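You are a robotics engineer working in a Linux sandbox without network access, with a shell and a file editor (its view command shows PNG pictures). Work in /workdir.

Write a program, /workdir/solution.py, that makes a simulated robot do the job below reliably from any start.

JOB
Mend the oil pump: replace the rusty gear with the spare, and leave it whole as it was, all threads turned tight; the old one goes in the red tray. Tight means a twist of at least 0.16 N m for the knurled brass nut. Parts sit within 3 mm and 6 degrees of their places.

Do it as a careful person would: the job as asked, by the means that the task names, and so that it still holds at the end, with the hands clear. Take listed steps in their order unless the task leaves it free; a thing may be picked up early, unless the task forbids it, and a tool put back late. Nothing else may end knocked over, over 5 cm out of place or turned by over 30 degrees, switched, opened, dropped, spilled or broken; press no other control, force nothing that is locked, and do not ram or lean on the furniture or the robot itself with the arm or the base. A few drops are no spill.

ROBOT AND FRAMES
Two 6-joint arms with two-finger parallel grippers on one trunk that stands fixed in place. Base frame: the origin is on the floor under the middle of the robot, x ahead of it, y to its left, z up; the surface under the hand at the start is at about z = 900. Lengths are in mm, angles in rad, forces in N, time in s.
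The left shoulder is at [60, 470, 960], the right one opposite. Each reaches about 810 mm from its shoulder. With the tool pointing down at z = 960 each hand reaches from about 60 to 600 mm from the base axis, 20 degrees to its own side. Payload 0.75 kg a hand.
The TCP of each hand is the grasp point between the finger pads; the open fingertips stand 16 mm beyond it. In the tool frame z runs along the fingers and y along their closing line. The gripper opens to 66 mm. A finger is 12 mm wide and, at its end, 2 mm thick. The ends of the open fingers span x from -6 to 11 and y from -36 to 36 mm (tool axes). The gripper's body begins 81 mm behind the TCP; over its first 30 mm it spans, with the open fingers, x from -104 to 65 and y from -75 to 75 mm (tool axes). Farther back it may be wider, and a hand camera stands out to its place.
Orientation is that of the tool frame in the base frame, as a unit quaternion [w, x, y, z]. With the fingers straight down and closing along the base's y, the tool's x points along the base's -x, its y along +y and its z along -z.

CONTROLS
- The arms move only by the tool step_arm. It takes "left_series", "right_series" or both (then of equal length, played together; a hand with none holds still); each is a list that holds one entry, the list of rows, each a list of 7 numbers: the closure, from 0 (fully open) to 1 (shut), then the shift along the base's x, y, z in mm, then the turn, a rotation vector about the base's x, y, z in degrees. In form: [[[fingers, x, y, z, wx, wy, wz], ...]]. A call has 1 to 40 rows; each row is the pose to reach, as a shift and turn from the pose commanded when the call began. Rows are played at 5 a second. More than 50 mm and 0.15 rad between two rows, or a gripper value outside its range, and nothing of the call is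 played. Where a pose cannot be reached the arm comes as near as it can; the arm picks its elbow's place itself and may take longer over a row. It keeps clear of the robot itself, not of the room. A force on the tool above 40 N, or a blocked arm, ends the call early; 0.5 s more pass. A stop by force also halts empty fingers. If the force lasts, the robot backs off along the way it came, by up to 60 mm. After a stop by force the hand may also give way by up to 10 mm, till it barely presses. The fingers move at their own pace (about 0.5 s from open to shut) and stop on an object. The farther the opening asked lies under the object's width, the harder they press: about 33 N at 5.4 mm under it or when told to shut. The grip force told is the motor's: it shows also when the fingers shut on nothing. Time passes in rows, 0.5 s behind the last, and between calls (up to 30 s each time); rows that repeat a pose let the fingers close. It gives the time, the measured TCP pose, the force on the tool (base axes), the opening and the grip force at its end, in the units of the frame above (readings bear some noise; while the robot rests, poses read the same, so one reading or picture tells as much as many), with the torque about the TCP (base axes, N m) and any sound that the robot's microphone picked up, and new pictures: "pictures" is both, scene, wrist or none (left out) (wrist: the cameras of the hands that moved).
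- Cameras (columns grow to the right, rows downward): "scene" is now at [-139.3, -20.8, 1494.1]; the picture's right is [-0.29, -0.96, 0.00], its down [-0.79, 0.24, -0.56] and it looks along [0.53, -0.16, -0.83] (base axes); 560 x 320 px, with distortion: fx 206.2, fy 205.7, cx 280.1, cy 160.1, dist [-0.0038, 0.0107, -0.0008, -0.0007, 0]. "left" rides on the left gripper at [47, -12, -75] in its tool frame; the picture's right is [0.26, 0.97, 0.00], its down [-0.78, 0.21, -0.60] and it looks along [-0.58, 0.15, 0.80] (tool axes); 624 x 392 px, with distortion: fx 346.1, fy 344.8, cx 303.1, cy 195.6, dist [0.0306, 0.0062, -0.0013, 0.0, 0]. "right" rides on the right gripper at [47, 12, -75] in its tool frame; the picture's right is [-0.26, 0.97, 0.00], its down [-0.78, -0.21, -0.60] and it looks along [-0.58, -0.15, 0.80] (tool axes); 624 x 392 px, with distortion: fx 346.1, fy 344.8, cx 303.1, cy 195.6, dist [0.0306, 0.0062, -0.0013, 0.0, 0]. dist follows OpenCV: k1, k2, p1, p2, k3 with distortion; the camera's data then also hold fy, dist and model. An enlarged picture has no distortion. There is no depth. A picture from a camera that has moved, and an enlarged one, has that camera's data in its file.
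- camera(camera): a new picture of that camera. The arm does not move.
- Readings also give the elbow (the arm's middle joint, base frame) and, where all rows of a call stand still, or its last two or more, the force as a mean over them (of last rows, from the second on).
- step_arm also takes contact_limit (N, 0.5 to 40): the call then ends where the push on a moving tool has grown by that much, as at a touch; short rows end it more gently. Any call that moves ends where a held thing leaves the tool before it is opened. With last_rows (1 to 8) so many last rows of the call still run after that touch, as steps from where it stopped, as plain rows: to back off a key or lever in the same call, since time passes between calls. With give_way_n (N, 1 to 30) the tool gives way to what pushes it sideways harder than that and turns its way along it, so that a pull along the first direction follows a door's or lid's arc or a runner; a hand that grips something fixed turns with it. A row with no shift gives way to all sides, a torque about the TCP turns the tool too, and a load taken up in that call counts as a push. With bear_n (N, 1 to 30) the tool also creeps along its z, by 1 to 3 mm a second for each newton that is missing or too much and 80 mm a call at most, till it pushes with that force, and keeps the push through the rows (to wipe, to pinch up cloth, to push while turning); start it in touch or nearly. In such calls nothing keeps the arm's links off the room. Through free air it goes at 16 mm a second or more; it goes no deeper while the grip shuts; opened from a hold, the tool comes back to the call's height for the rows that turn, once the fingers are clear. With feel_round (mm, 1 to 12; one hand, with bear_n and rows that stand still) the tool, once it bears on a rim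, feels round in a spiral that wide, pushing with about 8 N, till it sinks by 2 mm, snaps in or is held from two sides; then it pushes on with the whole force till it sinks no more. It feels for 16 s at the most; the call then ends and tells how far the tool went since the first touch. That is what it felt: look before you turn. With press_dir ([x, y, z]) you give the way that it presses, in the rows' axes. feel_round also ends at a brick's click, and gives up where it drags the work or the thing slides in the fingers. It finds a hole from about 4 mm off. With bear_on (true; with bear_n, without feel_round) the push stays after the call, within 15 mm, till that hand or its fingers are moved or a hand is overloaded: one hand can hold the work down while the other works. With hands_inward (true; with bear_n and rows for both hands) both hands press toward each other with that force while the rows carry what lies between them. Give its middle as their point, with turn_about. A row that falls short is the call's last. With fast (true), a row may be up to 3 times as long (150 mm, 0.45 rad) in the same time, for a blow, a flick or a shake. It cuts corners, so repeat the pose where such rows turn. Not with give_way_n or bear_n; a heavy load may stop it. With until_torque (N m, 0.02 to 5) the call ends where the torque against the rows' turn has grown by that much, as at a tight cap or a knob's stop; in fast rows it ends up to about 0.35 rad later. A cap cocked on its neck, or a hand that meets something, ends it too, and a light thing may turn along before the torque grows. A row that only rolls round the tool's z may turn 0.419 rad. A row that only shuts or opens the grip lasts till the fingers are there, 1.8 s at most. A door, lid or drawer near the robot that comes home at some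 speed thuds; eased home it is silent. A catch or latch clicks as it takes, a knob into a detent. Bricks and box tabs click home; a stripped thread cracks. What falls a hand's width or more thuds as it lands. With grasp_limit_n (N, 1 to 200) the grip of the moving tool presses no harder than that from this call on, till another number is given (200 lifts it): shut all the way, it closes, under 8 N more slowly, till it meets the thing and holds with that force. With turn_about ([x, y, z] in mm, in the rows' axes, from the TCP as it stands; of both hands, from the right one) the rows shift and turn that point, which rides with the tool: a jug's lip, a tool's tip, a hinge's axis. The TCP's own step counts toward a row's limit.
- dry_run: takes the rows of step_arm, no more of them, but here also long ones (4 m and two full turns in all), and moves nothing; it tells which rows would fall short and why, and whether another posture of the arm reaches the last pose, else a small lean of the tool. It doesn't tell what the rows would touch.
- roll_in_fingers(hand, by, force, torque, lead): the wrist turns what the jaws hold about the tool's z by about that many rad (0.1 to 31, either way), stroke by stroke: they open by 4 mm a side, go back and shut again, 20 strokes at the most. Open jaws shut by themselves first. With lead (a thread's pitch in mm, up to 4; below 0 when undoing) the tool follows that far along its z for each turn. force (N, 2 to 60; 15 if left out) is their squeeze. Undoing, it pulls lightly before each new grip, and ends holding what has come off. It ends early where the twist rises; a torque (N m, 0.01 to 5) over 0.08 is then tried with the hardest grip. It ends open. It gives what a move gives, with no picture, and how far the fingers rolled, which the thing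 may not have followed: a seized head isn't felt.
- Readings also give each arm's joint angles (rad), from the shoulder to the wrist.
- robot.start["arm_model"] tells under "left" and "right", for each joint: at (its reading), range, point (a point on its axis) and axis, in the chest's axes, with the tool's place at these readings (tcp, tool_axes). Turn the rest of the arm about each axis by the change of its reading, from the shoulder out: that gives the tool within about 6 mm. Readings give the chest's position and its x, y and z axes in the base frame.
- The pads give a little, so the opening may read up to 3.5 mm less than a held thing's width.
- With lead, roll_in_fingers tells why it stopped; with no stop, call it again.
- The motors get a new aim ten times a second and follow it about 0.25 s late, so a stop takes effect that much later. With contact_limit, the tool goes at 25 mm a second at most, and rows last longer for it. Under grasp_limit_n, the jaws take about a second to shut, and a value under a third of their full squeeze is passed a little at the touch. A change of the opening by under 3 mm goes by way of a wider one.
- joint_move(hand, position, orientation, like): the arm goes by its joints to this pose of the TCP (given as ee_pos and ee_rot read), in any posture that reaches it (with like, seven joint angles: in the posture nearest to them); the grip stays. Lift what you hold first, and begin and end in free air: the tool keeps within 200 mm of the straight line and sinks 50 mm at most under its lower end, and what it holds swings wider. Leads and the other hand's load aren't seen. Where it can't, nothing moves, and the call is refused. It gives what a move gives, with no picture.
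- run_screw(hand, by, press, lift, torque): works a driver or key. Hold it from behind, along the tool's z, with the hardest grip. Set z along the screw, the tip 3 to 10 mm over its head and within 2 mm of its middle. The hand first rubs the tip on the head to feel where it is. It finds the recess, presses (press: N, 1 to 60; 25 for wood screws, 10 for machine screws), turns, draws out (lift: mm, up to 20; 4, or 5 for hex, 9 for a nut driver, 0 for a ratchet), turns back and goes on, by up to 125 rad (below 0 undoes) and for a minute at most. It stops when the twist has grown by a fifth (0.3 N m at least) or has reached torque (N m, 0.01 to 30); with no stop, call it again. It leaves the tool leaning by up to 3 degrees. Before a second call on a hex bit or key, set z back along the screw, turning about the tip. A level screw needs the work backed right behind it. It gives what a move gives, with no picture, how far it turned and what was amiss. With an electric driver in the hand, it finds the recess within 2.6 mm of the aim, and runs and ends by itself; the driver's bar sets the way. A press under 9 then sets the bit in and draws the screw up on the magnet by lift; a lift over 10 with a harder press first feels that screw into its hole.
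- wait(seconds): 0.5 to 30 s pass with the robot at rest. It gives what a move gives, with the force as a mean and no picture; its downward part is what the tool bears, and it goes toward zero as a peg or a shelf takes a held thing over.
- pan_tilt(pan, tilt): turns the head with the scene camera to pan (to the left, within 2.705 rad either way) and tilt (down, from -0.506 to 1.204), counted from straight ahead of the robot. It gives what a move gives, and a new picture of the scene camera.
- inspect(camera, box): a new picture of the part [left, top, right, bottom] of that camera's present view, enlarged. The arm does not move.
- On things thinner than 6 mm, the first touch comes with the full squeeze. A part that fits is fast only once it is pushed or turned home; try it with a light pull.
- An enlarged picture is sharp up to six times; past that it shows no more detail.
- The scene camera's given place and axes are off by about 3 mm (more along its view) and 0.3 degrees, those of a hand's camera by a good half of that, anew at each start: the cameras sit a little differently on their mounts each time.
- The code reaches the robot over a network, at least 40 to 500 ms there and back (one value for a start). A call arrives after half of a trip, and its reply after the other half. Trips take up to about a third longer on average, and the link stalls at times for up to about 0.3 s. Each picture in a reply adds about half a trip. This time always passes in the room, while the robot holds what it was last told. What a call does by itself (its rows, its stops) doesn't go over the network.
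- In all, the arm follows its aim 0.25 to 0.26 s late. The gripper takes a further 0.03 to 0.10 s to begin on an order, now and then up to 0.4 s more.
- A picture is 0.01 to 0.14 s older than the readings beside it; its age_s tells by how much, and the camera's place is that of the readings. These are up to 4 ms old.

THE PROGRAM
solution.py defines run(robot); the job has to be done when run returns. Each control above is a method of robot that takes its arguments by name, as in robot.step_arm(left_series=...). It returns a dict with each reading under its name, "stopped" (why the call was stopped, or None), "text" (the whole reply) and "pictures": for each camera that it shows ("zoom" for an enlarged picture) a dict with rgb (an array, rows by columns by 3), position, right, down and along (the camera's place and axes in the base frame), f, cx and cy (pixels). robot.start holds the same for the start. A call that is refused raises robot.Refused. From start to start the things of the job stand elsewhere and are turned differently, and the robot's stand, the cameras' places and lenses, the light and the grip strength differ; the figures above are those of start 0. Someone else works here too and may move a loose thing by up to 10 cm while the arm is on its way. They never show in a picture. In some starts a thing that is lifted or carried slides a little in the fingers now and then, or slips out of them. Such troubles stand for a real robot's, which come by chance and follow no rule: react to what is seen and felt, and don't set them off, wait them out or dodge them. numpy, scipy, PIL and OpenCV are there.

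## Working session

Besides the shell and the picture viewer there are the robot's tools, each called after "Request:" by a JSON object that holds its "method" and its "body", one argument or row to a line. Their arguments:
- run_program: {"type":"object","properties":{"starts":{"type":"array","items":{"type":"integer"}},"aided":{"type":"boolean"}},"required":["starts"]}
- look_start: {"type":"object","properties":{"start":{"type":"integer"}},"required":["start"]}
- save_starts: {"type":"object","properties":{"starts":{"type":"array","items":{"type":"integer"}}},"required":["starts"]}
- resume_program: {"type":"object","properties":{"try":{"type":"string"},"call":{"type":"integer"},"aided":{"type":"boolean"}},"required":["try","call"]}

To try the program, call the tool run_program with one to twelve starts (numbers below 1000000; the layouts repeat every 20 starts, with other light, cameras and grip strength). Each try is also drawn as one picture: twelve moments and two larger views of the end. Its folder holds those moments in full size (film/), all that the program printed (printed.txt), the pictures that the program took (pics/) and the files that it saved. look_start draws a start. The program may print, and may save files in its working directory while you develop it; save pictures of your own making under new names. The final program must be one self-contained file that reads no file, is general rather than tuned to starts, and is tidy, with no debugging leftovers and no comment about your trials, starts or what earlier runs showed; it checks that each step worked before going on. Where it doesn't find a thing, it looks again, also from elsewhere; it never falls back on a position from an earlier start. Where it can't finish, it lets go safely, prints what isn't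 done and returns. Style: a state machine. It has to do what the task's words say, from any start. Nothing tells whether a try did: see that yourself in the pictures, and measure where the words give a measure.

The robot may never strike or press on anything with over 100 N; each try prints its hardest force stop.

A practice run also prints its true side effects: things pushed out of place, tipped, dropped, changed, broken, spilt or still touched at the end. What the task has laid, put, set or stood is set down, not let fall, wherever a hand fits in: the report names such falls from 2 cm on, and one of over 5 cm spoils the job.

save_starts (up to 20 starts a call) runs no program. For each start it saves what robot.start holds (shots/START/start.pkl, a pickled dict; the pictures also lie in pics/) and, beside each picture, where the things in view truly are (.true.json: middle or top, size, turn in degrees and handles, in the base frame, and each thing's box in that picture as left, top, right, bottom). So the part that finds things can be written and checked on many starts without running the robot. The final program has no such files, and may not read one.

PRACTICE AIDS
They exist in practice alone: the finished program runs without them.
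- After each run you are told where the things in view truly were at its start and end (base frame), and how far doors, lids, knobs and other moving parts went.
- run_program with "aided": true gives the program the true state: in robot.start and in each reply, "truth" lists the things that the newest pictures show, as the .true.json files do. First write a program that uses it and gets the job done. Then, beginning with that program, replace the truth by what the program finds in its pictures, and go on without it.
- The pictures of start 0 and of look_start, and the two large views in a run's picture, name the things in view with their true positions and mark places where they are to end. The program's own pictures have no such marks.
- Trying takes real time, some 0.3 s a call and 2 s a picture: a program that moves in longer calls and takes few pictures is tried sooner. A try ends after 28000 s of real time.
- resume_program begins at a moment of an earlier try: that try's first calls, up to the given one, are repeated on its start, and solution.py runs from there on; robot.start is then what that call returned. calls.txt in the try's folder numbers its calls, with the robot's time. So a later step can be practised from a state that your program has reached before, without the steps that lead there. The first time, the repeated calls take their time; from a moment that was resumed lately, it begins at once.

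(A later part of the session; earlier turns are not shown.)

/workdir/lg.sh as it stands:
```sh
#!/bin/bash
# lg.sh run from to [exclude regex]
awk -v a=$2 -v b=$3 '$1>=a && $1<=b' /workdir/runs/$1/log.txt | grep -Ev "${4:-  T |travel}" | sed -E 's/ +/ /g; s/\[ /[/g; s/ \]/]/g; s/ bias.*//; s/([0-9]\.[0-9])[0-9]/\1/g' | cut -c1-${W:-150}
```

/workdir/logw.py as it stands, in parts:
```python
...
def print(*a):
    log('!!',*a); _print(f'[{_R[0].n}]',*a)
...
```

```bash
cd /workdir; W=200 ./lg.sh 022_start70 296 322 "screw|regrip|creep|took|settle|probe|  T " | head -40; cat > t27.py <<'E'
import pickle,numpy as np,glob
np.set_printoptions(precision=0,suppress=True,linewidth=200)
for d in sorted(glob.glob('runs/01[6-9]_*')+glob.glob('runs/02*_*')):
    try: L=pickle.load(open(d+'/log.pkl','rb'))
    except: continue
    log=open(d+'/log.txt').read().splitlines()
    for l in log:
        if 'slipped out' in l:
            n=int(l.split()[0]); 
            prev=[x for x in log if '!!' in x and n-3<=int(x.split()[0])<=n]
            if any('test release' in x for x in prev): continue
            m=next((k for k in range(n,n-4,-1) if L[k][2].get('stopped')),n)
            name,k,r=L[m]; s='left' if 'left_series' in k else 'right'; rows=k.get(s+'_series',[[]])[0]
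            st=r['stopped'] or ''
            nxt=[x for x in log if 'identify' in x and n<int(x.split()[0])<n+25 and len(x.split('['))>2]
            print(d[5:],m,l.split('the ')[1].split(' slipped')[0],s,st[11:17],'of',len(rows),'from',np.array(L[m-1][2].get(s+'_ee_pos',[0])),'at',np.array(r[s+'_ee_pos']),'w',r[s+'_gripper_width'],'thud'*r['text'].count('thud'),nxt[0].split(':')[1][:45] if nxt else '')
E
python t27.py
```

```text
 298 536.4 sight cover 172 0.7 [-0.1 0.1 -1.0 0.6 0.1 -0.2]
 298 536.4 == SCRAP_GEAR rusty gear cpu 25
 298 536.4 relay rusty gear right -> left at [290. -30. 900.] tilts (0,)
 299 539.0 right travel to [375. -164. 1011.] room 20 of 1
 301 542.2 gauge rusty gear 143 0.7 [-0.3 -0.6 1.4 0.3 -0.1 14.0]
 301 542.2 right picks rusty gear lean 0 roll 0.5 effort 1
 303 545.8 gauge rusty gear 143 0.6 [-0.1 -0.5 0.9 0.2 0.0 13.9]
 308 556.8 watch rusty gear 102 0.5 slid 100 0.5 [0.1 0.1 -0.2 0.2 -0.3 0.1]
 309 559.8 right travel to [291. -28. 989.] room 21 of 5
 310 562.8 >> heard: thud stopped in row 11 (right hand): the held thing left the tool; the commanded pose is now the measured one
 310 562.8 !! SCRAP_GEAR: the right arm stopped: stopped in row 11 (right hand): the held thing left the tool; the commanded pose is now the measured one
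 311 563.6 !! the rusty gear slipped out of the fingers
 313 565.7 == FIND rusty gear cpu 30
 314 566.6 right travel to [260. -470. 1140.] room 20 of 1
 317 572.0 identify rusty gear at [338. 390. 924.]: 28 0.1 [349.7 385.3 918.8] 93
 318 572.0 identify rusty gear at [252. 28. 924.]: 32 0.1 [248.1 52.5 922.4] 42
 319 572.0 identify rusty gear at [310. 52. 924.]: 33 0.1 [266.4 48.1 940.8] 85
 320 572.0 identify rusty gear at [248. -202. 924.]: 35 0.1 [250.9 -195.7 922.2] 43
 321 572.0 identify rusty gear at [315. -728. 924.]: 18 0.0 [314.0 -711.6 923.6] 40
018_start24 407 cover right row 8  of 10 from [0] at [ 372. -124. 1022.] w 0.0  
019_start38 62 nut 1 right  of 4 from [402. -47. 999.] at [ 402.  -46. 1017.] w 0.0  
020_start44 414 cover right row 8  of 23 from [ 383. -389.  970.] at [ 384. -363. 1035.] w 0.0   235 0.84 [ 377.57 -379.59  907.96] 1
020_start46 593 rusty gear right row 9  of 9 from [502.  -4. 982.] at [ 347.  106. 1009.] w 0.1   68 0.46 [443.1   79.18 920.28] 90
020_start46 766 cover right row 11 of 11 from [0] at [ 371. -302.  973.] w 0.0   227 0.86 [ 367.18 -304.59  908.53] 0
020_start46 1069 nut 1 left row 5  of 5 from [390. 229. 936.] at [389. 228. 949.] w 0.2   26 0.59 [396.72 227.52 911.87] 88
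020_start56 367 rusty gear right row 13 of 13 from [ 414. -116.  998.] at [ 386.   36. 1002.] w 0.2 thudthud  31 0.17 [ 315.14 -590.    923.34] 40
020_start56 502 spare right row 8  of 8 from [0] at [390.  32. 982.] w 0.0   111 0.79 [385.33  35.93 923.39] 0
020_start56 564 cover right row 15 of 22 from [ 433. -351.  970.] at [ 427. -207. 1032.] w 0.0 thud  198 0.85 [ 421.81 -268.99  927.46] 0
021_start58 485 rusty gear right  of 8 from [0] at [ 449. -110. 1004.] w 0.0  
021_start58 529 rusty gear left row 8  of 8 from [0] at [330.   8. 983.] w 0.0   108 0.66 [323.96   0.76 923.93] 0
021_start65 636 cover right row 9  of 17 from [ 324. -295.  970.] at [ 329. -262. 1037.] w 0.0   255 0.84 [ 318.37 -293.73  907.5 ] 0
022_start70 310 rusty gear right row 11 of 14 from [ 373. -165.  995.] at [ 312.  -60. 1052.] w 0.1 thud  28 0.15 [349.79 385.38 918.88] 93
022_start75 456 spare left row 8  of 8 from [0] at [480.  28. 979.] w 0.0   98 0.79 [483.98  28.04 924.12] 0
022_start87 926 nut 4 right row 3  of 10 from [0] at [ 467.  -37. 1014.] w 0.0  
```

View /workdir/runs/022_start70/film.png

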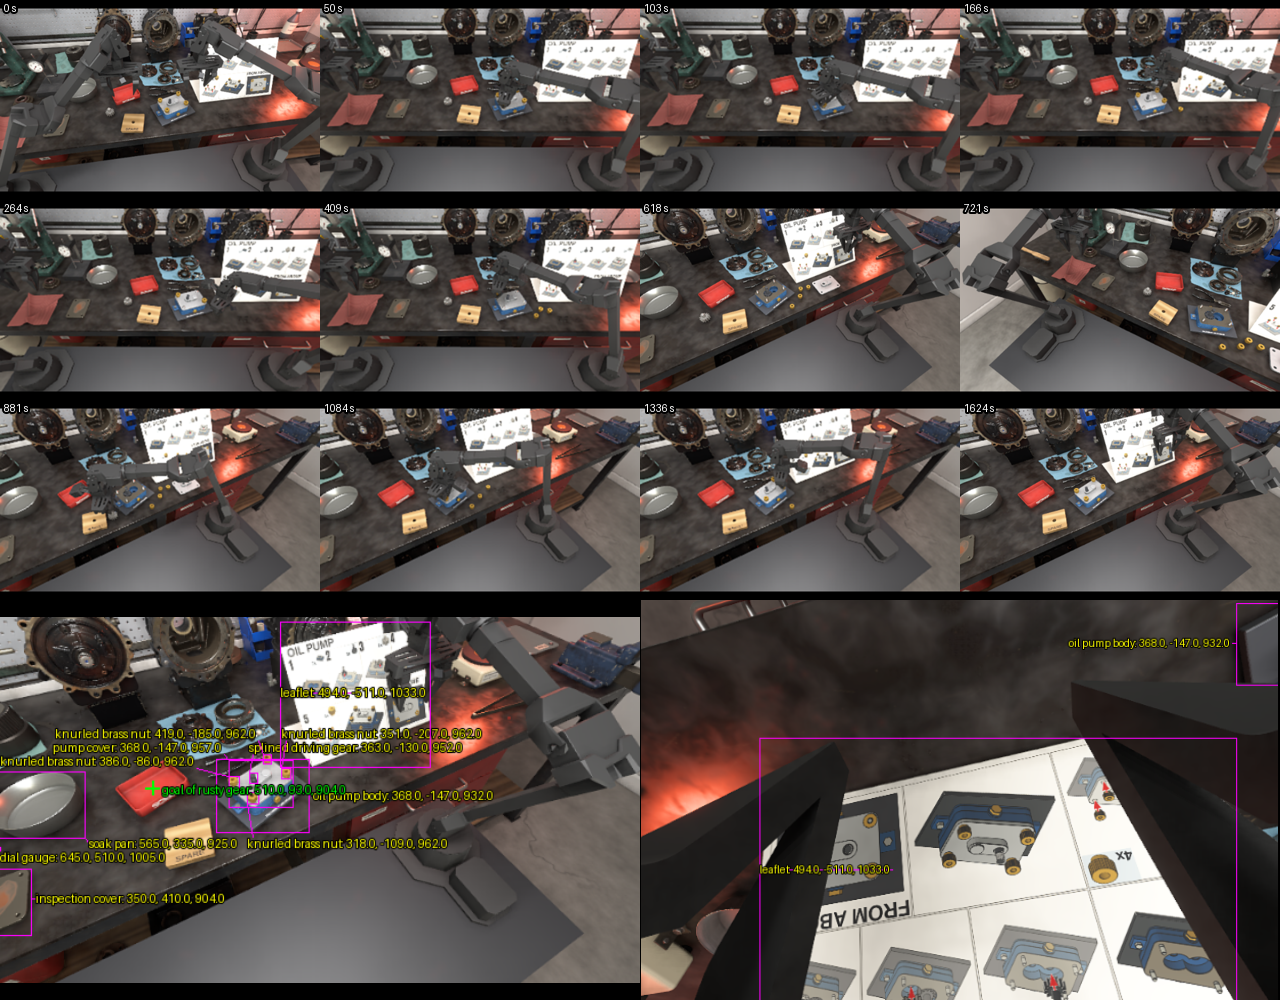

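```bash
cd /workdir && wc -l src/* && cat src/g_hand.py
```

```text
   132 src/a_geom.py
   349 src/b_vision.py
   191 src/c_parts.py
    51 src/d_kin.py
   224 src/e_arm.py
   209 src/f_bench.py
   548 src/g_hand.py
   383 src/h_job.py
  2087 total


# ---------------------------------------------------------------- a hand at work

STANDOFF = 45.0          # a hand looks at a thing from so far behind its grasp
CLUTCH = 30.0            # at this squeeze the pads slip on a nut before its thread suffers
SNUG, TIGHT = 0.11, 0.16  # N m on a nut that has met its seat, and on a tight one
DRAG = 0.03              # N m of the wrist's own friction
GUESS = 4.5              # how far a nut's rise may be misjudged in a picture

Plan = namedtuple("Plan", "effort grip source")


def only(T):
    return lambda grip: [T]


class Hand(Arm):
    """An arm that knows the bench. Goals are given as a function from a grip to the poses that the thing may end in."""

    def __init__(self, robot, side, bench):
        super().__init__(robot, side)
        self.bench = bench
        self.home = pose([260, self.chain.shoulder[1], 1140], attitude(0))
        self.load = self.grip = None
        self.acquainted = False         # whether its readings have been tied to the pump

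    # ------------------------------------------------------------ planning

    def clearance(self, bulk, solids):
        return min([headroom(bulk), *(piece.gap(solid) for piece in bulk for solid in solids)])

    def ranked(self, grip, poses):
        """Those poses of a held thing that are roughly in reach, with the effort of each, the easiest first."""
        tools = np.reshape(poses, (-1, 4, 4)) @ inv(grip.held)
        slants, stretches = np.degrees(np.arccos(np.clip(-tools[:, 2, 2], -1, 1))), self.stretch(tools)
        efforts = slants + 5 * np.abs(self.roll(tools)) + 0.2 * np.maximum(0, stretches - 560)
        return [(efforts[k], poses[k]) for k in np.argsort(efforts) if slants[k] < 56 and stretches[k] <= REACH + SLACK]

    def fits(self, thing, grip, T, solids, slack=0.0):
        """Whether the hand can come to a thing at T, or leave it there, and draw it straight up."""
        G, margin = T @ inv(grip.held), 2.5 - slack / 3
        return (headroom(gripper_bulk(G, grip.opening)) > margin and
                all(self.reaches(shifted(G, Z * mm), slack) for mm in (thing.kind.draw, 0)) and
                all(self.clearance(gripper_bulk(backed(G, mm), grip.opening), solids) > margin for mm in (0, 22, STANDOFF)))

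    def choices(self, thing, grip, poses, slack=0.0):
        solids = self.bench.solids(thing)
        return (T for _, T in self.ranked(grip, poses) if self.fits(thing, grip, T, solids, slack))

    def choose(self, thing, grip, poses, slack=0.0):
        return next(self.choices(thing, grip, poses, slack), None)

    def plan(self, thing, T, goals, slack=0.0, rough=False):
        """The easiest way to take a thing at T so that it can go on to one of its goals, if there is any."""
        sources, options = thing.kind.alike(T), []
        for grip in thing.kind.rough if rough else thing.kind.grips:
            here = self.ranked(grip, sources)
            there = here and self.ranked(grip, goals(grip))
            if there:
                options.append((here[0][0] + there[0][0] + 0.2 * abs(grip.lean), grip))
        for effort, grip in sorted(options, key=lambda option: option[0]):
            source = self.choose(thing, grip, sources, slack)
            if source is not None and self.choose(thing, grip, goals(grip), slack) is not None:
                return Plan(effort, grip, source)
        return None

    def goal_for(self, goals):
        """Where the load, as it now sits in the fingers, is best taken; None if the hand cannot."""
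        poses = goals(self.grip)
        T = self.choose(self.load, self.grip, poses)
        return self.choose(self.load, self.grip, poses, SLACK) if T is None else T

    # ------------------------------------------------------------ moving

    def bulk(self, T):
        return gripper_bulk(T, self.width) + (placed(self.load.kind.bulk, T @ self.grip.held) if self.load else [])

    def crossing(self, T, height, bow):
        """Level poses from above the present one to above T; bow bends them toward the robot."""
        ends = self.target, T
        points, rolls = [E[:3, 3] for E in ends], [self.roll(E) for E in ends]
        slants = [turn_vector(slant_of(E)) for E in ends]
        steps = max(flat(points[1] - points[0]) / 30, abs(rolls[1] - rolls[0]) / 0.14, math.dist(*slants) / 0.1)
        poses = []
        for s in np.linspace(0, 1, int(steps) + 2):
            p, roll, slant = ((1 - s) * a + s * b for a, b in (points, rolls, slants))
            at = pose([p[0] - bow * math.sin(math.pi * s), p[1], max(p[2], height)])
            poses.append(pose(at[:3, 3], turn(slant) @ attitude(self.radial(at) + roll)))
        return poses

    def travel(self, T):
        """Up, across and down to T, no higher than it takes to keep clear of all that is known."""
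        self.get_in_step()
        self.bias = np.zeros(6)
        self.doubt = self.doubt + WANDER
        solids = self.bench.solids()
        grazing = max(E[2, 3] - headroom(self.bulk(E)) for E in (self.target, T))
        routes = []
        for over, bow in itertools.product((50, 80, 110, 150), (0, 50)):
            poses = self.crossing(T, grazing + over, bow)
            routes.append((min(self.clearance(self.bulk(self.leant_into_reach(P)), solids) for P in poses), poses))
            if routes[-1][0] > 15:
                break
        room, poses = max(routes, key=lambda route: route[0])
        log(f"    {self.side} travel to {T[:3, 3].round()} room {room:.0f} of {len(routes)}")  #dev
        self.follow(self.line(poses[0], 20) + poses[1:] + self.line(T, 20, poses[-1]))

    def follow(self, poses):
        self.play(self.commands([self.leant_into_reach(P) for P in poses]))

    def overlook(self, point, height):
        """Goes to where the camera has a point in the middle of its picture, from so far above."""
        out = level(self.radial(pose(point)))
        self.travel(self.leant_into_reach(pose(point + Z * height - out * 0.45 * height, attitude(heading(out)))))
        if not self.load and self.opening < 60:
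            self.fingers(66)

    def retire(self):
        if math.dist(self.target[:3, 3], self.home[:3, 3]) > 30:
            self.travel(self.home)

    # ------------------------------------------------------------ looking

    def load_solids(self):
        return placed(self.load.kind.bulk, self.pose @ self.grip.held) if self.load else []

    def anchor(self, view, but=None):
        """Ties the arm's readings to the pump as a view shows it. Tells whether it does."""
        pump = self.bench.pump
        shape, things = self.bench.pump_edges(but)
        others = self.bench.solids(*things) + self.load_solids()
        prior = spread(3, 1, self.pose[:3, 3] - pump.T[:3, 3])
        fit = best_of([refine(view, shape, pump.T, prior, others, (7, 4, 3, 2)), locate(view, shape, [pump.T], 12, prior, others)])
        if not self.acquainted or fit.share < 0.5:
            guesses = [shifted(spun(pump.T, a * DEG), view.T[:3, 2] * depth) for a in (-4, 0, 4) for depth in range(-14, 15, 7)]
            fit = best_of([fit, locate(view, shape, guesses, 50, prior / 16, others, 10)])
        seen, before = pump.T @ inv(fit.T) @ self.pose, self.pose  #dev
        show(view, shape, fit.T, others, "anchor")  #dev
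        expected = self.acquainted and math.dist(fit.T[:3, 3], pump.T[:3, 3]) < 8
        if not (fit.holds(70, 0.5) or fit.holds(200, 0.44) or (expected and fit.holds(40, 0.33))):
            log(f"    anchor {fit.support:.0f} {fit.share:.2f} FAILS")  #dev
            return False
        self.learn(view, fit, pump.T, variances(0.2, 0.1))
        log(f"    anchor {fit.support:.0f} {fit.share:.2f} s{self.surprise:.0f} saw", difference(seen, before) * UNITS, "took", difference(self.pose, before) * UNITS)  #dev
        self.acquainted = True
        return True

    def view_pump(self, but=None):
        view = self.look()
        if not self.anchor(view, but):
            self.acquainted = False
            raise Setback("the pump does not show where it was")
        return view

    def gauge(self, thing):
        """Measures how a thing sits on the pump, and notes its place from that. A nut keeps the rise
        that its turns were counted to, if the picture agrees."""
        view, bench, kind = self.view_pump(thing), self.bench, thing.kind
        others, prior = bench.solids(thing), spread((0.6, 0.6, 3), (1, 1, 8))
        fit = best_of(refine(view, kind.shape, spun(bench.seat(thing, rise), spin), prior, others)
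                      for rise in np.arange(0, 20, 3.0) for spin in kind.spins[kind.spins < TOOTH])
        log(f"    gauge {thing.name} {fit.support:.0f} {fit.share:.2f}", difference(fit.T, bench.seat(thing)) * UNITS)  #dev
        show(view, kind.shape, fit.T, others, "gauge")  #dev
        if not (fit.holds(25, 0.4) and kind.is_marked(view, fit.T, others)):
            thing.place = Place.UNKNOWN
            raise Setback(f"the {thing.name} does not show on the pump")
        if not (kind is NUT and thing.place is Place.PUMP and math.dist(fit.T[:3, 3], thing.T[:3, 3]) < GUESS):
            thing.counted = False
            bench.found(thing, fit.T)
        if kind is COVER and thing.place is Place.PUMP:
            bench.found(thing, refine(view, kind.shape, thing.T, spread((1, 1, 0.01), (0.01, 0.01, 1)), others).T)
            log("      cover at", difference(thing.T, bench.seat(thing)) * UNITS)  #dev

    def sight(self, thing, mm):
        """Finds a loose thing anew, within so many mm of where it was or else anywhere in view, unless that place is hidden.
        It also tells the hand its height and, if it stands upright, its tilt."""
        bench, kind, view = self.bench, thing.kind, self.look()
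        if bench.over_pump(thing.middle):
            self.anchor(view)
        pixels = mm * view.f[0] / math.dist(view.T[:3, 3], thing.middle)
        guesses = [spun(thing.T, spin) for spin in kind.spins[kind.spins < TOOTH]]
        tilt = 8 if tilt_of(thing.T) > 5 * DEG else 2.5
        others, prior = bench.solids(thing) + self.load_solids(), spread((10, 10, 4), (tilt, tilt, 10))
        fit = locate(view, kind.shape, guesses, pixels, prior, others)
        if kind.marks:
            fit = either_way(view, kind.shape, fit, prior, others)
        log(f"    sight {thing.name} {fit.support:.0f} {fit.share:.2f}", difference(fit.T, thing.T) * UNITS)  #dev
        show(view, kind.shape, fit.T, (), "sight")  #dev
        if fit.share < 0.5 and kind.grips:
            fit = best_of([fit, bench.identify(view, thing, thing.middle, 20, (4, 2.5))])
        if not (fit.holds(25, 0.55) or fit.holds(40, 0.42) or fit.holds(60, 0.35)):
            if Edges(view, kind.shape, thing.T, others).exposure(thing.T) < 35:
                return
            if self.load or not bench.search(view, thing, lambda point: view, (4, 2.5), 3):
                thing.place = Place.UNKNOWN
                raise Setback(f"the {thing.name} is not where it was")
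            return
        T, in_hand, give = fit.T, inv(self.pose) @ fit.T, 0.3 if tilt_of(fit.T) < 9 * DEG else 20
        before = self.pose  #dev
        if self.learn(view, fit, bench.settled(thing, T), variances((200, 200, 0.5), (give, give, 90)), 40):
            T = refine(view, kind.shape, bench.settled(thing, self.pose @ in_hand), spread((10, 10, 0.4), (give, give, 10)), others).T
        log(f"      s{self.surprise:.0f} took", difference(self.pose, before) * UNITS, "thing", difference(T, thing.T) * UNITS)  #dev
        bench.found(thing, T)

    def review(self, thing, mm):
        if thing.place is not Place.PUMP:
            self.sight(thing, mm)
        elif thing.kind is COVER:
            self.view_pump()
        else:
            self.gauge(thing)

    def watch(self, fresh=False):
        """Sees how the load sits in the fingers, which changes when it is freshly taken or slides. Returns the view."""
        self.feel()
        masked, kind = self.look(), self.load.kind
        view, fingers = copy.copy(masked), finger_bulk(self.pose, self.width)
        view.hidden = np.zeros_like(masked.hidden)
        T, pinch = self.pose @ self.grip.held, apply(self.pose, (2, 0, 8))
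        axes = np.kron(np.eye(2), self.pose[:3, :3])
        prior = axes @ spread(1, (1, 1.5, 3), np.array([2, 0, 8]) - self.grip.held[:3, 3]) @ axes.T
        fit = refine(view, kind.shape, T, prior * (1 if fresh else 16), fingers, (9, 6, 4, 2.5) if fresh else (4, 2.5))
        kept = fit  #dev
        slid = refine(view, kind.shape, T, prior / 9, fingers, (9, 6, 4, 2.5))
        if slid.share < 0.7:
            guesses = [turned_about(spun(T, spin), pinch, turn(self.pose[:3, 1] * swing * DEG))
                       for swing in (-24, -12, 0, 12, 24) for spin in kind.spins[kind.spins < TOOTH]]
            slid = best_of([slid, locate(view, kind.shape, guesses, 30, prior / 16, fingers)])
        if slid.merit > 1.25 * fit.merit:
            fit = slid
        log(f"    watch {self.load.name} {kept.support:.0f} {kept.share:.2f} slid {slid.support:.0f} {slid.share:.2f}", difference(inv(self.pose) @ fit.T, self.grip.held) * UNITS)  #dev
        show(view, kind.shape, fit.T, fingers, "watch")  #dev
        if fit.holds(20, 0.3):
            self.grip = self.grip._replace(held=inv(self.pose) @ fit.T)
        return masked

    # ------------------------------------------------------------ taking and leaving

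    def feel(self):
        """Makes sure that the load is still between the fingers."""
        self.load.T = self.pose @ self.grip.held
        if self.width < self.grip.least - 1:
            thing, self.load = self.load, None
            thing.place = Place.UNKNOWN
            raise Setback(f"the {thing.name} slipped out of the fingers")

    def pinch(self, thing, grip, squeeze=200):
        self.fingers(0, squeeze)
        if not grip.least < self.width < grip.most:
            width = self.width
            self.fingers(grip.opening)
            raise Setback(f"the fingers shut to {width:.0f} mm on the {thing.name}")

    def take_on(self, thing, grip):
        self.load, self.grip = thing, grip
        thing.place, thing.tight = Place.HAND, False

    def back_off(self):
        self.follow(self.line(backed(self.target, STANDOFF), 10))

    def let_go(self):
        self.relax()
        thing, self.load = self.load, None
        T = self.pose @ self.grip.held
        if tilt_of(T) < (max(thing.kind.stances[-1]) + 5) * DEG:
            T = turned_about(T, T[:3, 3], turn_onto(T[:3, 2], Z))
        self.bench.found(thing, T)
        self.fingers(self.grip.opening)
        self.back_off()

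    def keeps(self, thing, plan):
        """The pose in which a thing is now seen, if the plan still serves to take it there."""
        T = min(thing.kind.alike(thing.T), key=lambda T: np.linalg.norm(difference(T, plan.source)[3:]))
        off = difference(T, plan.source)
        return T if np.linalg.norm(off[:3]) < 15 and np.linalg.norm(off[3:]) < 20 * DEG else None

    def pick(self, thing, goals, rough=False):
        """Takes a thing so that it can go on to one of its goals, and draws it up."""
        if thing.place is not Place.PUMP and (tilt_of(thing.T) > 9 * DEG or self.bench.over_pump(thing.middle)):
            self.overlook(thing.middle, 90)
            self.sight(thing, 20)
        for _ in range(5):
            plan = self.plan(thing, thing.T, goals, 0, rough) or self.plan(thing, thing.T, goals, SLACK, rough)
            if not plan:
                raise Setback(f"the {self.side} hand finds no grasp on the {thing.name}")
            grip = plan.grip
            self.fingers(grip.opening)
            self.travel(backed(plan.source @ inv(grip.held), STANDOFF))
            self.review(thing, 20)
            source = self.keeps(thing, plan)
            if source is not None and self.fits(thing, grip, source, self.bench.solids(thing), 1.5 * SLACK):
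                break
        else:
            raise Setback(f"the {thing.name} does not stay in one place")
        log(f"  {self.side} picks {thing.name} lean {grip.lean}{' ROUGH' * rough} roll {self.roll(self.target):.2f} effort {plan.effort:.0f}")  #dev
        thing.T, stand = source, backed(source @ inv(grip.held), STANDOFF)
        self.follow(self.line(stand, 10) + self.line(backed(stand, 18 - STANDOFF), 10, stand))
        self.review(thing, 6)
        source = self.keeps(thing, plan._replace(source=source))
        if source is None:
            raise Setback(f"the {thing.name} has moved")
        self.settle(source @ inv(grip.held), 1.2, 1.5)
        self.pinch(thing, grip)
        self.take_on(thing, grip._replace(held=inv(self.pose) @ source))
        self.watch(fresh=True)
        self.lift()

    def lift(self):
        self.follow(self.line(shifted(self.target, Z * (self.load.kind.draw + 3)), 5))
        self.feel()

    def put(self, goals):
        """Sets the load down in one of its goals, lets go, and sees how it has come to rest."""
        thing = self.load
        for _ in range(3):
            goal = self.goal_for(goals)
            if goal is None:
                raise Setback(f"the {self.side} hand cannot set the {thing.name} down there")
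            self.travel(shifted(goal @ inv(self.grip.held), Z * (thing.kind.draw + 8)))
            self.watch()
            if self.goal_for(only(goal)) is not None:
                break
        self.move(shifted(goal @ inv(self.grip.held), Z * (thing.kind.draw + 8)), 10)
        self.watch()
        self.move(shifted(goal @ inv(self.grip.held), Z * 12), 6)
        if not self.probe(-36) or self.height(goal) > 10:
            self.bench.blocked.append(apply(goal, thing.kind.middle))
            raise Setback(f"the {thing.name} met nothing to rest on where it should")
        self.feel()
        self.let_go()
        self.sight(thing, 10)

    # ------------------------------------------------------------ fitting

    def height(self, goal):
        return (self.pose @ self.grip.held)[2, 3] - goal[2, 3]

    def line_up(self, goal, rise):
        """Holds the load so far over its goal on the pump, with both seen in the same pictures."""
        self.travel(shifted(goal @ inv(self.grip.held), Z * (rise + 8)))
        for _ in range(3):
            view = self.watch()
            if self.load.kind is not COVER and not self.anchor(view):
                raise Setback("the pump does not show past the load")
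            G, foot = shifted(goal, Z * rise) @ inv(self.grip.held), self.grip.held[:3, 3]
            log("    line_up", difference(G @ self.grip.held, self.pose @ self.grip.held) * UNITS)  #dev
            if flat(self.error(G, foot)) < 0.7 and abs(self.error(G, foot)[2]) < 2.5:
                return
            self.settle(G, 0.6, 2.0, foot)

    def depth(self, goal):
        """How far under its goal the load is now being pressed."""
        return goal[2, 3] - (self.target @ self.grip.held)[2, 3]

    def wriggle(self, goal, twist, rounds):
        """Keeps bearing on the load and stirs it in widening circles. Tells whether it has sunk in."""
        start, pressed = self.height(goal), shifted(goal, -Z * self.depth(goal))
        for k in range(rounds):
            turns = k + np.arange(1, 11) / 10
            stirred = [spun(shifted(pressed, (0.8 + 0.8 * s) * level(2 * math.pi * s)), twist * min(s, 2) * math.sin(4.2 * math.pi * s)) for s in turns]
            self.play(self.commands([T @ inv(self.grip.held) for T in stirred]))
            log("      wriggle", k, (self.pose @ self.grip.held)[:3, 3] - goal[:3, 3], self.force)  #dev
            if self.height(goal) < start - 1.8:
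                self.relax()
                return True
        return False

    def insert(self, goal, entry, twist):
        """Lowers the load into its seat on the pump, and lets go once it is home."""
        thing = self.load
        self.line_up(goal, entry + 4)
        for _ in range(8):
            self.probe(min(self.depth(goal) - 14, -1))
            self.feel()
            log(f"    insert rests at {self.height(goal):.1f}")  #dev
            if self.height(goal) < 3.5:
                self.let_go()
                if thing.kind is COVER:
                    self.overlook(goal[:3, 3], 85)
                self.gauge(thing)
                if thing.place is not Place.PUMP:
                    raise Setback(f"the {thing.name} does not sit home")
                return
            if not self.wriggle(goal, twist, 6):
                break
        raise Setback(f"the {thing.name} catches {self.height(goal):.0f} mm over its seat")

    def driver_phase(self):
        """How the driving gear's teeth stand in the open pump, or None if they do not show."""
        pump = self.bench.pump
        self.overlook(apply(pump.T, Z * FACE), 110 if self.load else 75)
        view, axis = self.view_pump(), pump.T @ pose([*DRIVER, GEAR_SEAT])
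        others = self.bench.solids() + self.load_solids()
        fit = best_of(refine(view, DRIVER_TEETH, spun(axis, spin), spread(0.4, (0.3, 0.3, 8)), others, (4, 3, 2)) for spin in np.arange(6) * TOOTH / 6)
        log(f"    driver {fit.support:.0f} {fit.share:.2f}", difference(fit.T, axis) * UNITS)  #dev
        show(view, DRIVER_TEETH, fit.T, others, "driver")  #dev
        return difference(fit.T, axis)[5] if fit.holds(25, 0.35) else None

    # ------------------------------------------------------------ nuts

    def sweep(self, nut):
        """The grip that turns a nut farthest in one stroke, with the lowest and highest spin of that stroke."""
        seat, solids = self.bench.seat(nut), self.bench.solids(nut)
        spins = self.radial(seat) - heading(seat[:3, 0]) + np.linspace(-2.85, 2.85, 31)
        best = None
        for grip in (grip for grip in NUT.grips if 0 <= grip.lean <= 42):
            fitting = itertools.groupby(spins, lambda spin: self.fits(nut, grip, spun(seat, spin), solids))
            run = max((list(group) for fits, group in fitting if fits), key=len, default=[])
            merit = len(run) - grip.lean / 4
            if len(run) > 3 and (best is None or merit > best[0]):
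                best = merit, grip, run[0], run[-1]
            if len(run) > 16:
                break
        return best and best[1:]

    def viewing_spin(self, nut, low, high):
        """The spin between low and high at which the camera looks most nearly across the pump."""
        middle = (low + high) / 2
        return float(np.clip(middle + wrap(heading(-nut.seat[:3, 3]) - middle), low, high))

    def on_stud(self, nut, spin, rise):
        return spun(self.bench.seat(nut, float(np.clip(rise, 0, THREAD))), spin)

    def stroke(self, nut, grip, first, last, rise, lead=PITCH, press=0.0):
        """Goes round a stud from one spin to another, following the thread. Returns the nut's new rise."""
        spins = np.linspace(first, last, int(abs(last - first) / (0.2 if grip.lean else 0.39)) + 2)[1:]
        rises = rise + (spins - first) * lead / (2 * math.pi)
        self.play(self.commands([shifted(self.on_stud(nut, *at), -Z * press) @ inv(grip.held) for at in zip(spins, rises)]), fast=True)
        return rises[-1]

    def regrip(self, nut, grip, first, last, rise, squeeze):
        """Opens, goes round to the start of the next stroke, and shuts on the nut again."""
        self.fingers(grip.opening - 3)
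        self.stroke(nut, grip, first, last, rise, lead=0)
        G = self.on_stud(nut, last, rise) @ inv(grip.held)
        log("      regrip", self.error(G), f"rise {rise:.1f}")  #dev
        if flat(self.error(G)) > 2 or abs(self.error(G)[2]) > 2.5:
            self.settle(G, 1.5, 2)
        self.pinch(nut, grip, squeeze)

    def straddle(self, nut, grip, low, high):
        """Puts the open fingers round a nut on its stud. Returns their spin and the nut's rise."""
        spin = self.viewing_spin(nut, low, high)
        self.fingers(grip.opening - 3)
        self.travel(self.leant_into_reach(backed(self.on_stud(nut, spin, self.bench.rise(nut)) @ inv(grip.held), STANDOFF)))
        self.gauge(nut)
        if nut.place is not Place.PUMP:
            raise Setback(f"the {nut.name} is not on its stud")
        rise = float(np.clip(self.bench.rise(nut), 0, THREAD))
        G = self.on_stud(nut, spin, rise) @ inv(grip.held)
        self.follow(self.line(backed(G, 14), 10))
        self.view_pump()
        self.settle(G, 1.5, 2)
        return spin, rise

    def comes_along(self):
        """Pulls lightly on a pinched nut. Tells whether it came along; if not, stops pulling."""
        self.relax()
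        start = self.pose[2, 3]
        held = self.probe(14, 9) or self.pose[2, 3] < start + 5
        if held:
            self.relax()
        return not held

    def unscrew(self, nut, grip, low, high):
        """Turns a nut off its stud and draws it up."""
        spin, rise = self.straddle(nut, grip, low, high)
        nut.tight = False
        while rise < THREAD + 3:
            self.regrip(nut, grip, spin, low, rise, 200)
            spin, rise = high, self.stroke(nut, grip, low, high, rise, press=1.0)
            nut.T = self.on_stud(nut, spin, rise)
            log("      undo", self.error(nut.T @ inv(grip.held)), self.force, self.torque, self.width)  #dev
            if rise > THREAD - 1 and self.comes_along():
                self.take_on(nut, grip)
                self.lift()
                return
        raise Setback(f"the {nut.name} does not come off")

    def start_nut(self, low, high):
        """Puts the held nut on its stud and gives it its first stroke, till the thread holds it. Returns its rise."""
        nut = self.load
        spin = self.viewing_spin(nut, min(low + 2.5, high), high)
        goal = self.on_stud(nut, spin, THREAD)
        self.line_up(goal, 7)
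        self.probe(-18)
        log(f"    nut rests at {self.height(goal):.1f}")  #dev
        if self.height(goal) > 0.5 and self.wriggle(goal, 0, 4):
            self.probe(-12)
        self.feel()
        rise = self.stroke(nut, self.grip, spin, low, THREAD, press=self.depth(goal))
        log("      first", self.error(self.on_stud(nut, low, rise) @ inv(self.grip.held)), self.force, self.torque, self.width)  #dev
        if self.comes_along():
            raise Setback(f"the {nut.name} has not taken the thread")
        self.load = None
        nut.T, nut.place, nut.counted = self.on_stud(nut, low, rise), Place.PUMP, True
        return rise

    def twist(self):
        return -self.torque @ self.read[:3, 2]

    def sure_twist(self, enough):
        """The twist on the nut. A reading that seems to be enough is checked against a second."""
        first = self.twist()
        if first > enough:
            self.note(self.robot.wait(seconds=0.5))
            log(f"      again {self.twist():.2f}")  #dev
        return (first + self.twist()) / 2

    def run_down(self, nut, grip, low, high, spin, rise, enough):
        """Turns a nut on till its twist is enough: in long strokes while it cannot meet its seat, then in short
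        steps. Where the nut rolls toward the pads' edge, they take it anew. A tight nut has to show more than
        the wrist's friction on top, and still more as long as the pads may yet give it. Returns the last spin."""
        doubt, reached = 1.2 if nut.counted else GUESS, 0.0
        least, wanted = (enough + DRAG, enough + DRAG + 0.04) if enough == TIGHT else (enough, enough)
        while rise > -doubt - 1.5:
            self.regrip(nut, grip, spin, high, rise, CLUTCH)
            spin, rolled = high, 0.0
            while spin > low and rolled < 4:
                step = 0.15 if self.twist() > 0.06 else max(0.35, (rise - doubt) / PITCH * 2 * math.pi)
                last = max(low, spin - step)
                spin, rise = last, self.stroke(nut, grip, spin, last, rise, press=1.0 + 1.5 * (rise > THREAD - 1))
                nut.T = self.on_stud(nut, spin, rise)
                rolled = abs(self.error(nut.T @ inv(grip.held)) @ self.pose[:3, 0])
                log(f"      screw rise {rise:.2f} twist {self.twist():.2f} rolled {rolled:.1f}", self.error(nut.T @ inv(grip.held)), self.force, self.width)  #dev
                reached = max(reached, self.sure_twist(least))
                if reached > wanted:
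                    return spin
            if reached > least:
                wanted -= 0.01
        raise Setback(f"the {nut.name} does not get tight")

    def screw(self, nut, grip, low, high, spin, rise, enough):
        """From fingers that are round a nut at that spin, runs it down and sees that it is home.
        One that binds on the way is taken off again."""
        spin = self.run_down(nut, grip, low, high, spin, rise, enough)
        self.fingers(grip.opening - 3)
        self.stroke(nut, grip, spin, self.viewing_spin(nut, low, high), self.bench.rise(nut), lead=0)
        self.back_off()
        if self.bench.rise(nut) < (1.2 if nut.counted else GUESS):
            nut.T, nut.counted = self.bench.seat(nut), True
        self.gauge(nut)
        if nut.place is not Place.PUMP:
            raise Setback(f"the {nut.name} is not on its stud")
        if enough == TIGHT and self.bench.rise(nut) > GUESS:
            self.unscrew(nut, grip, low, high)
            raise Setback(f"the {nut.name} binds before it is home")
```

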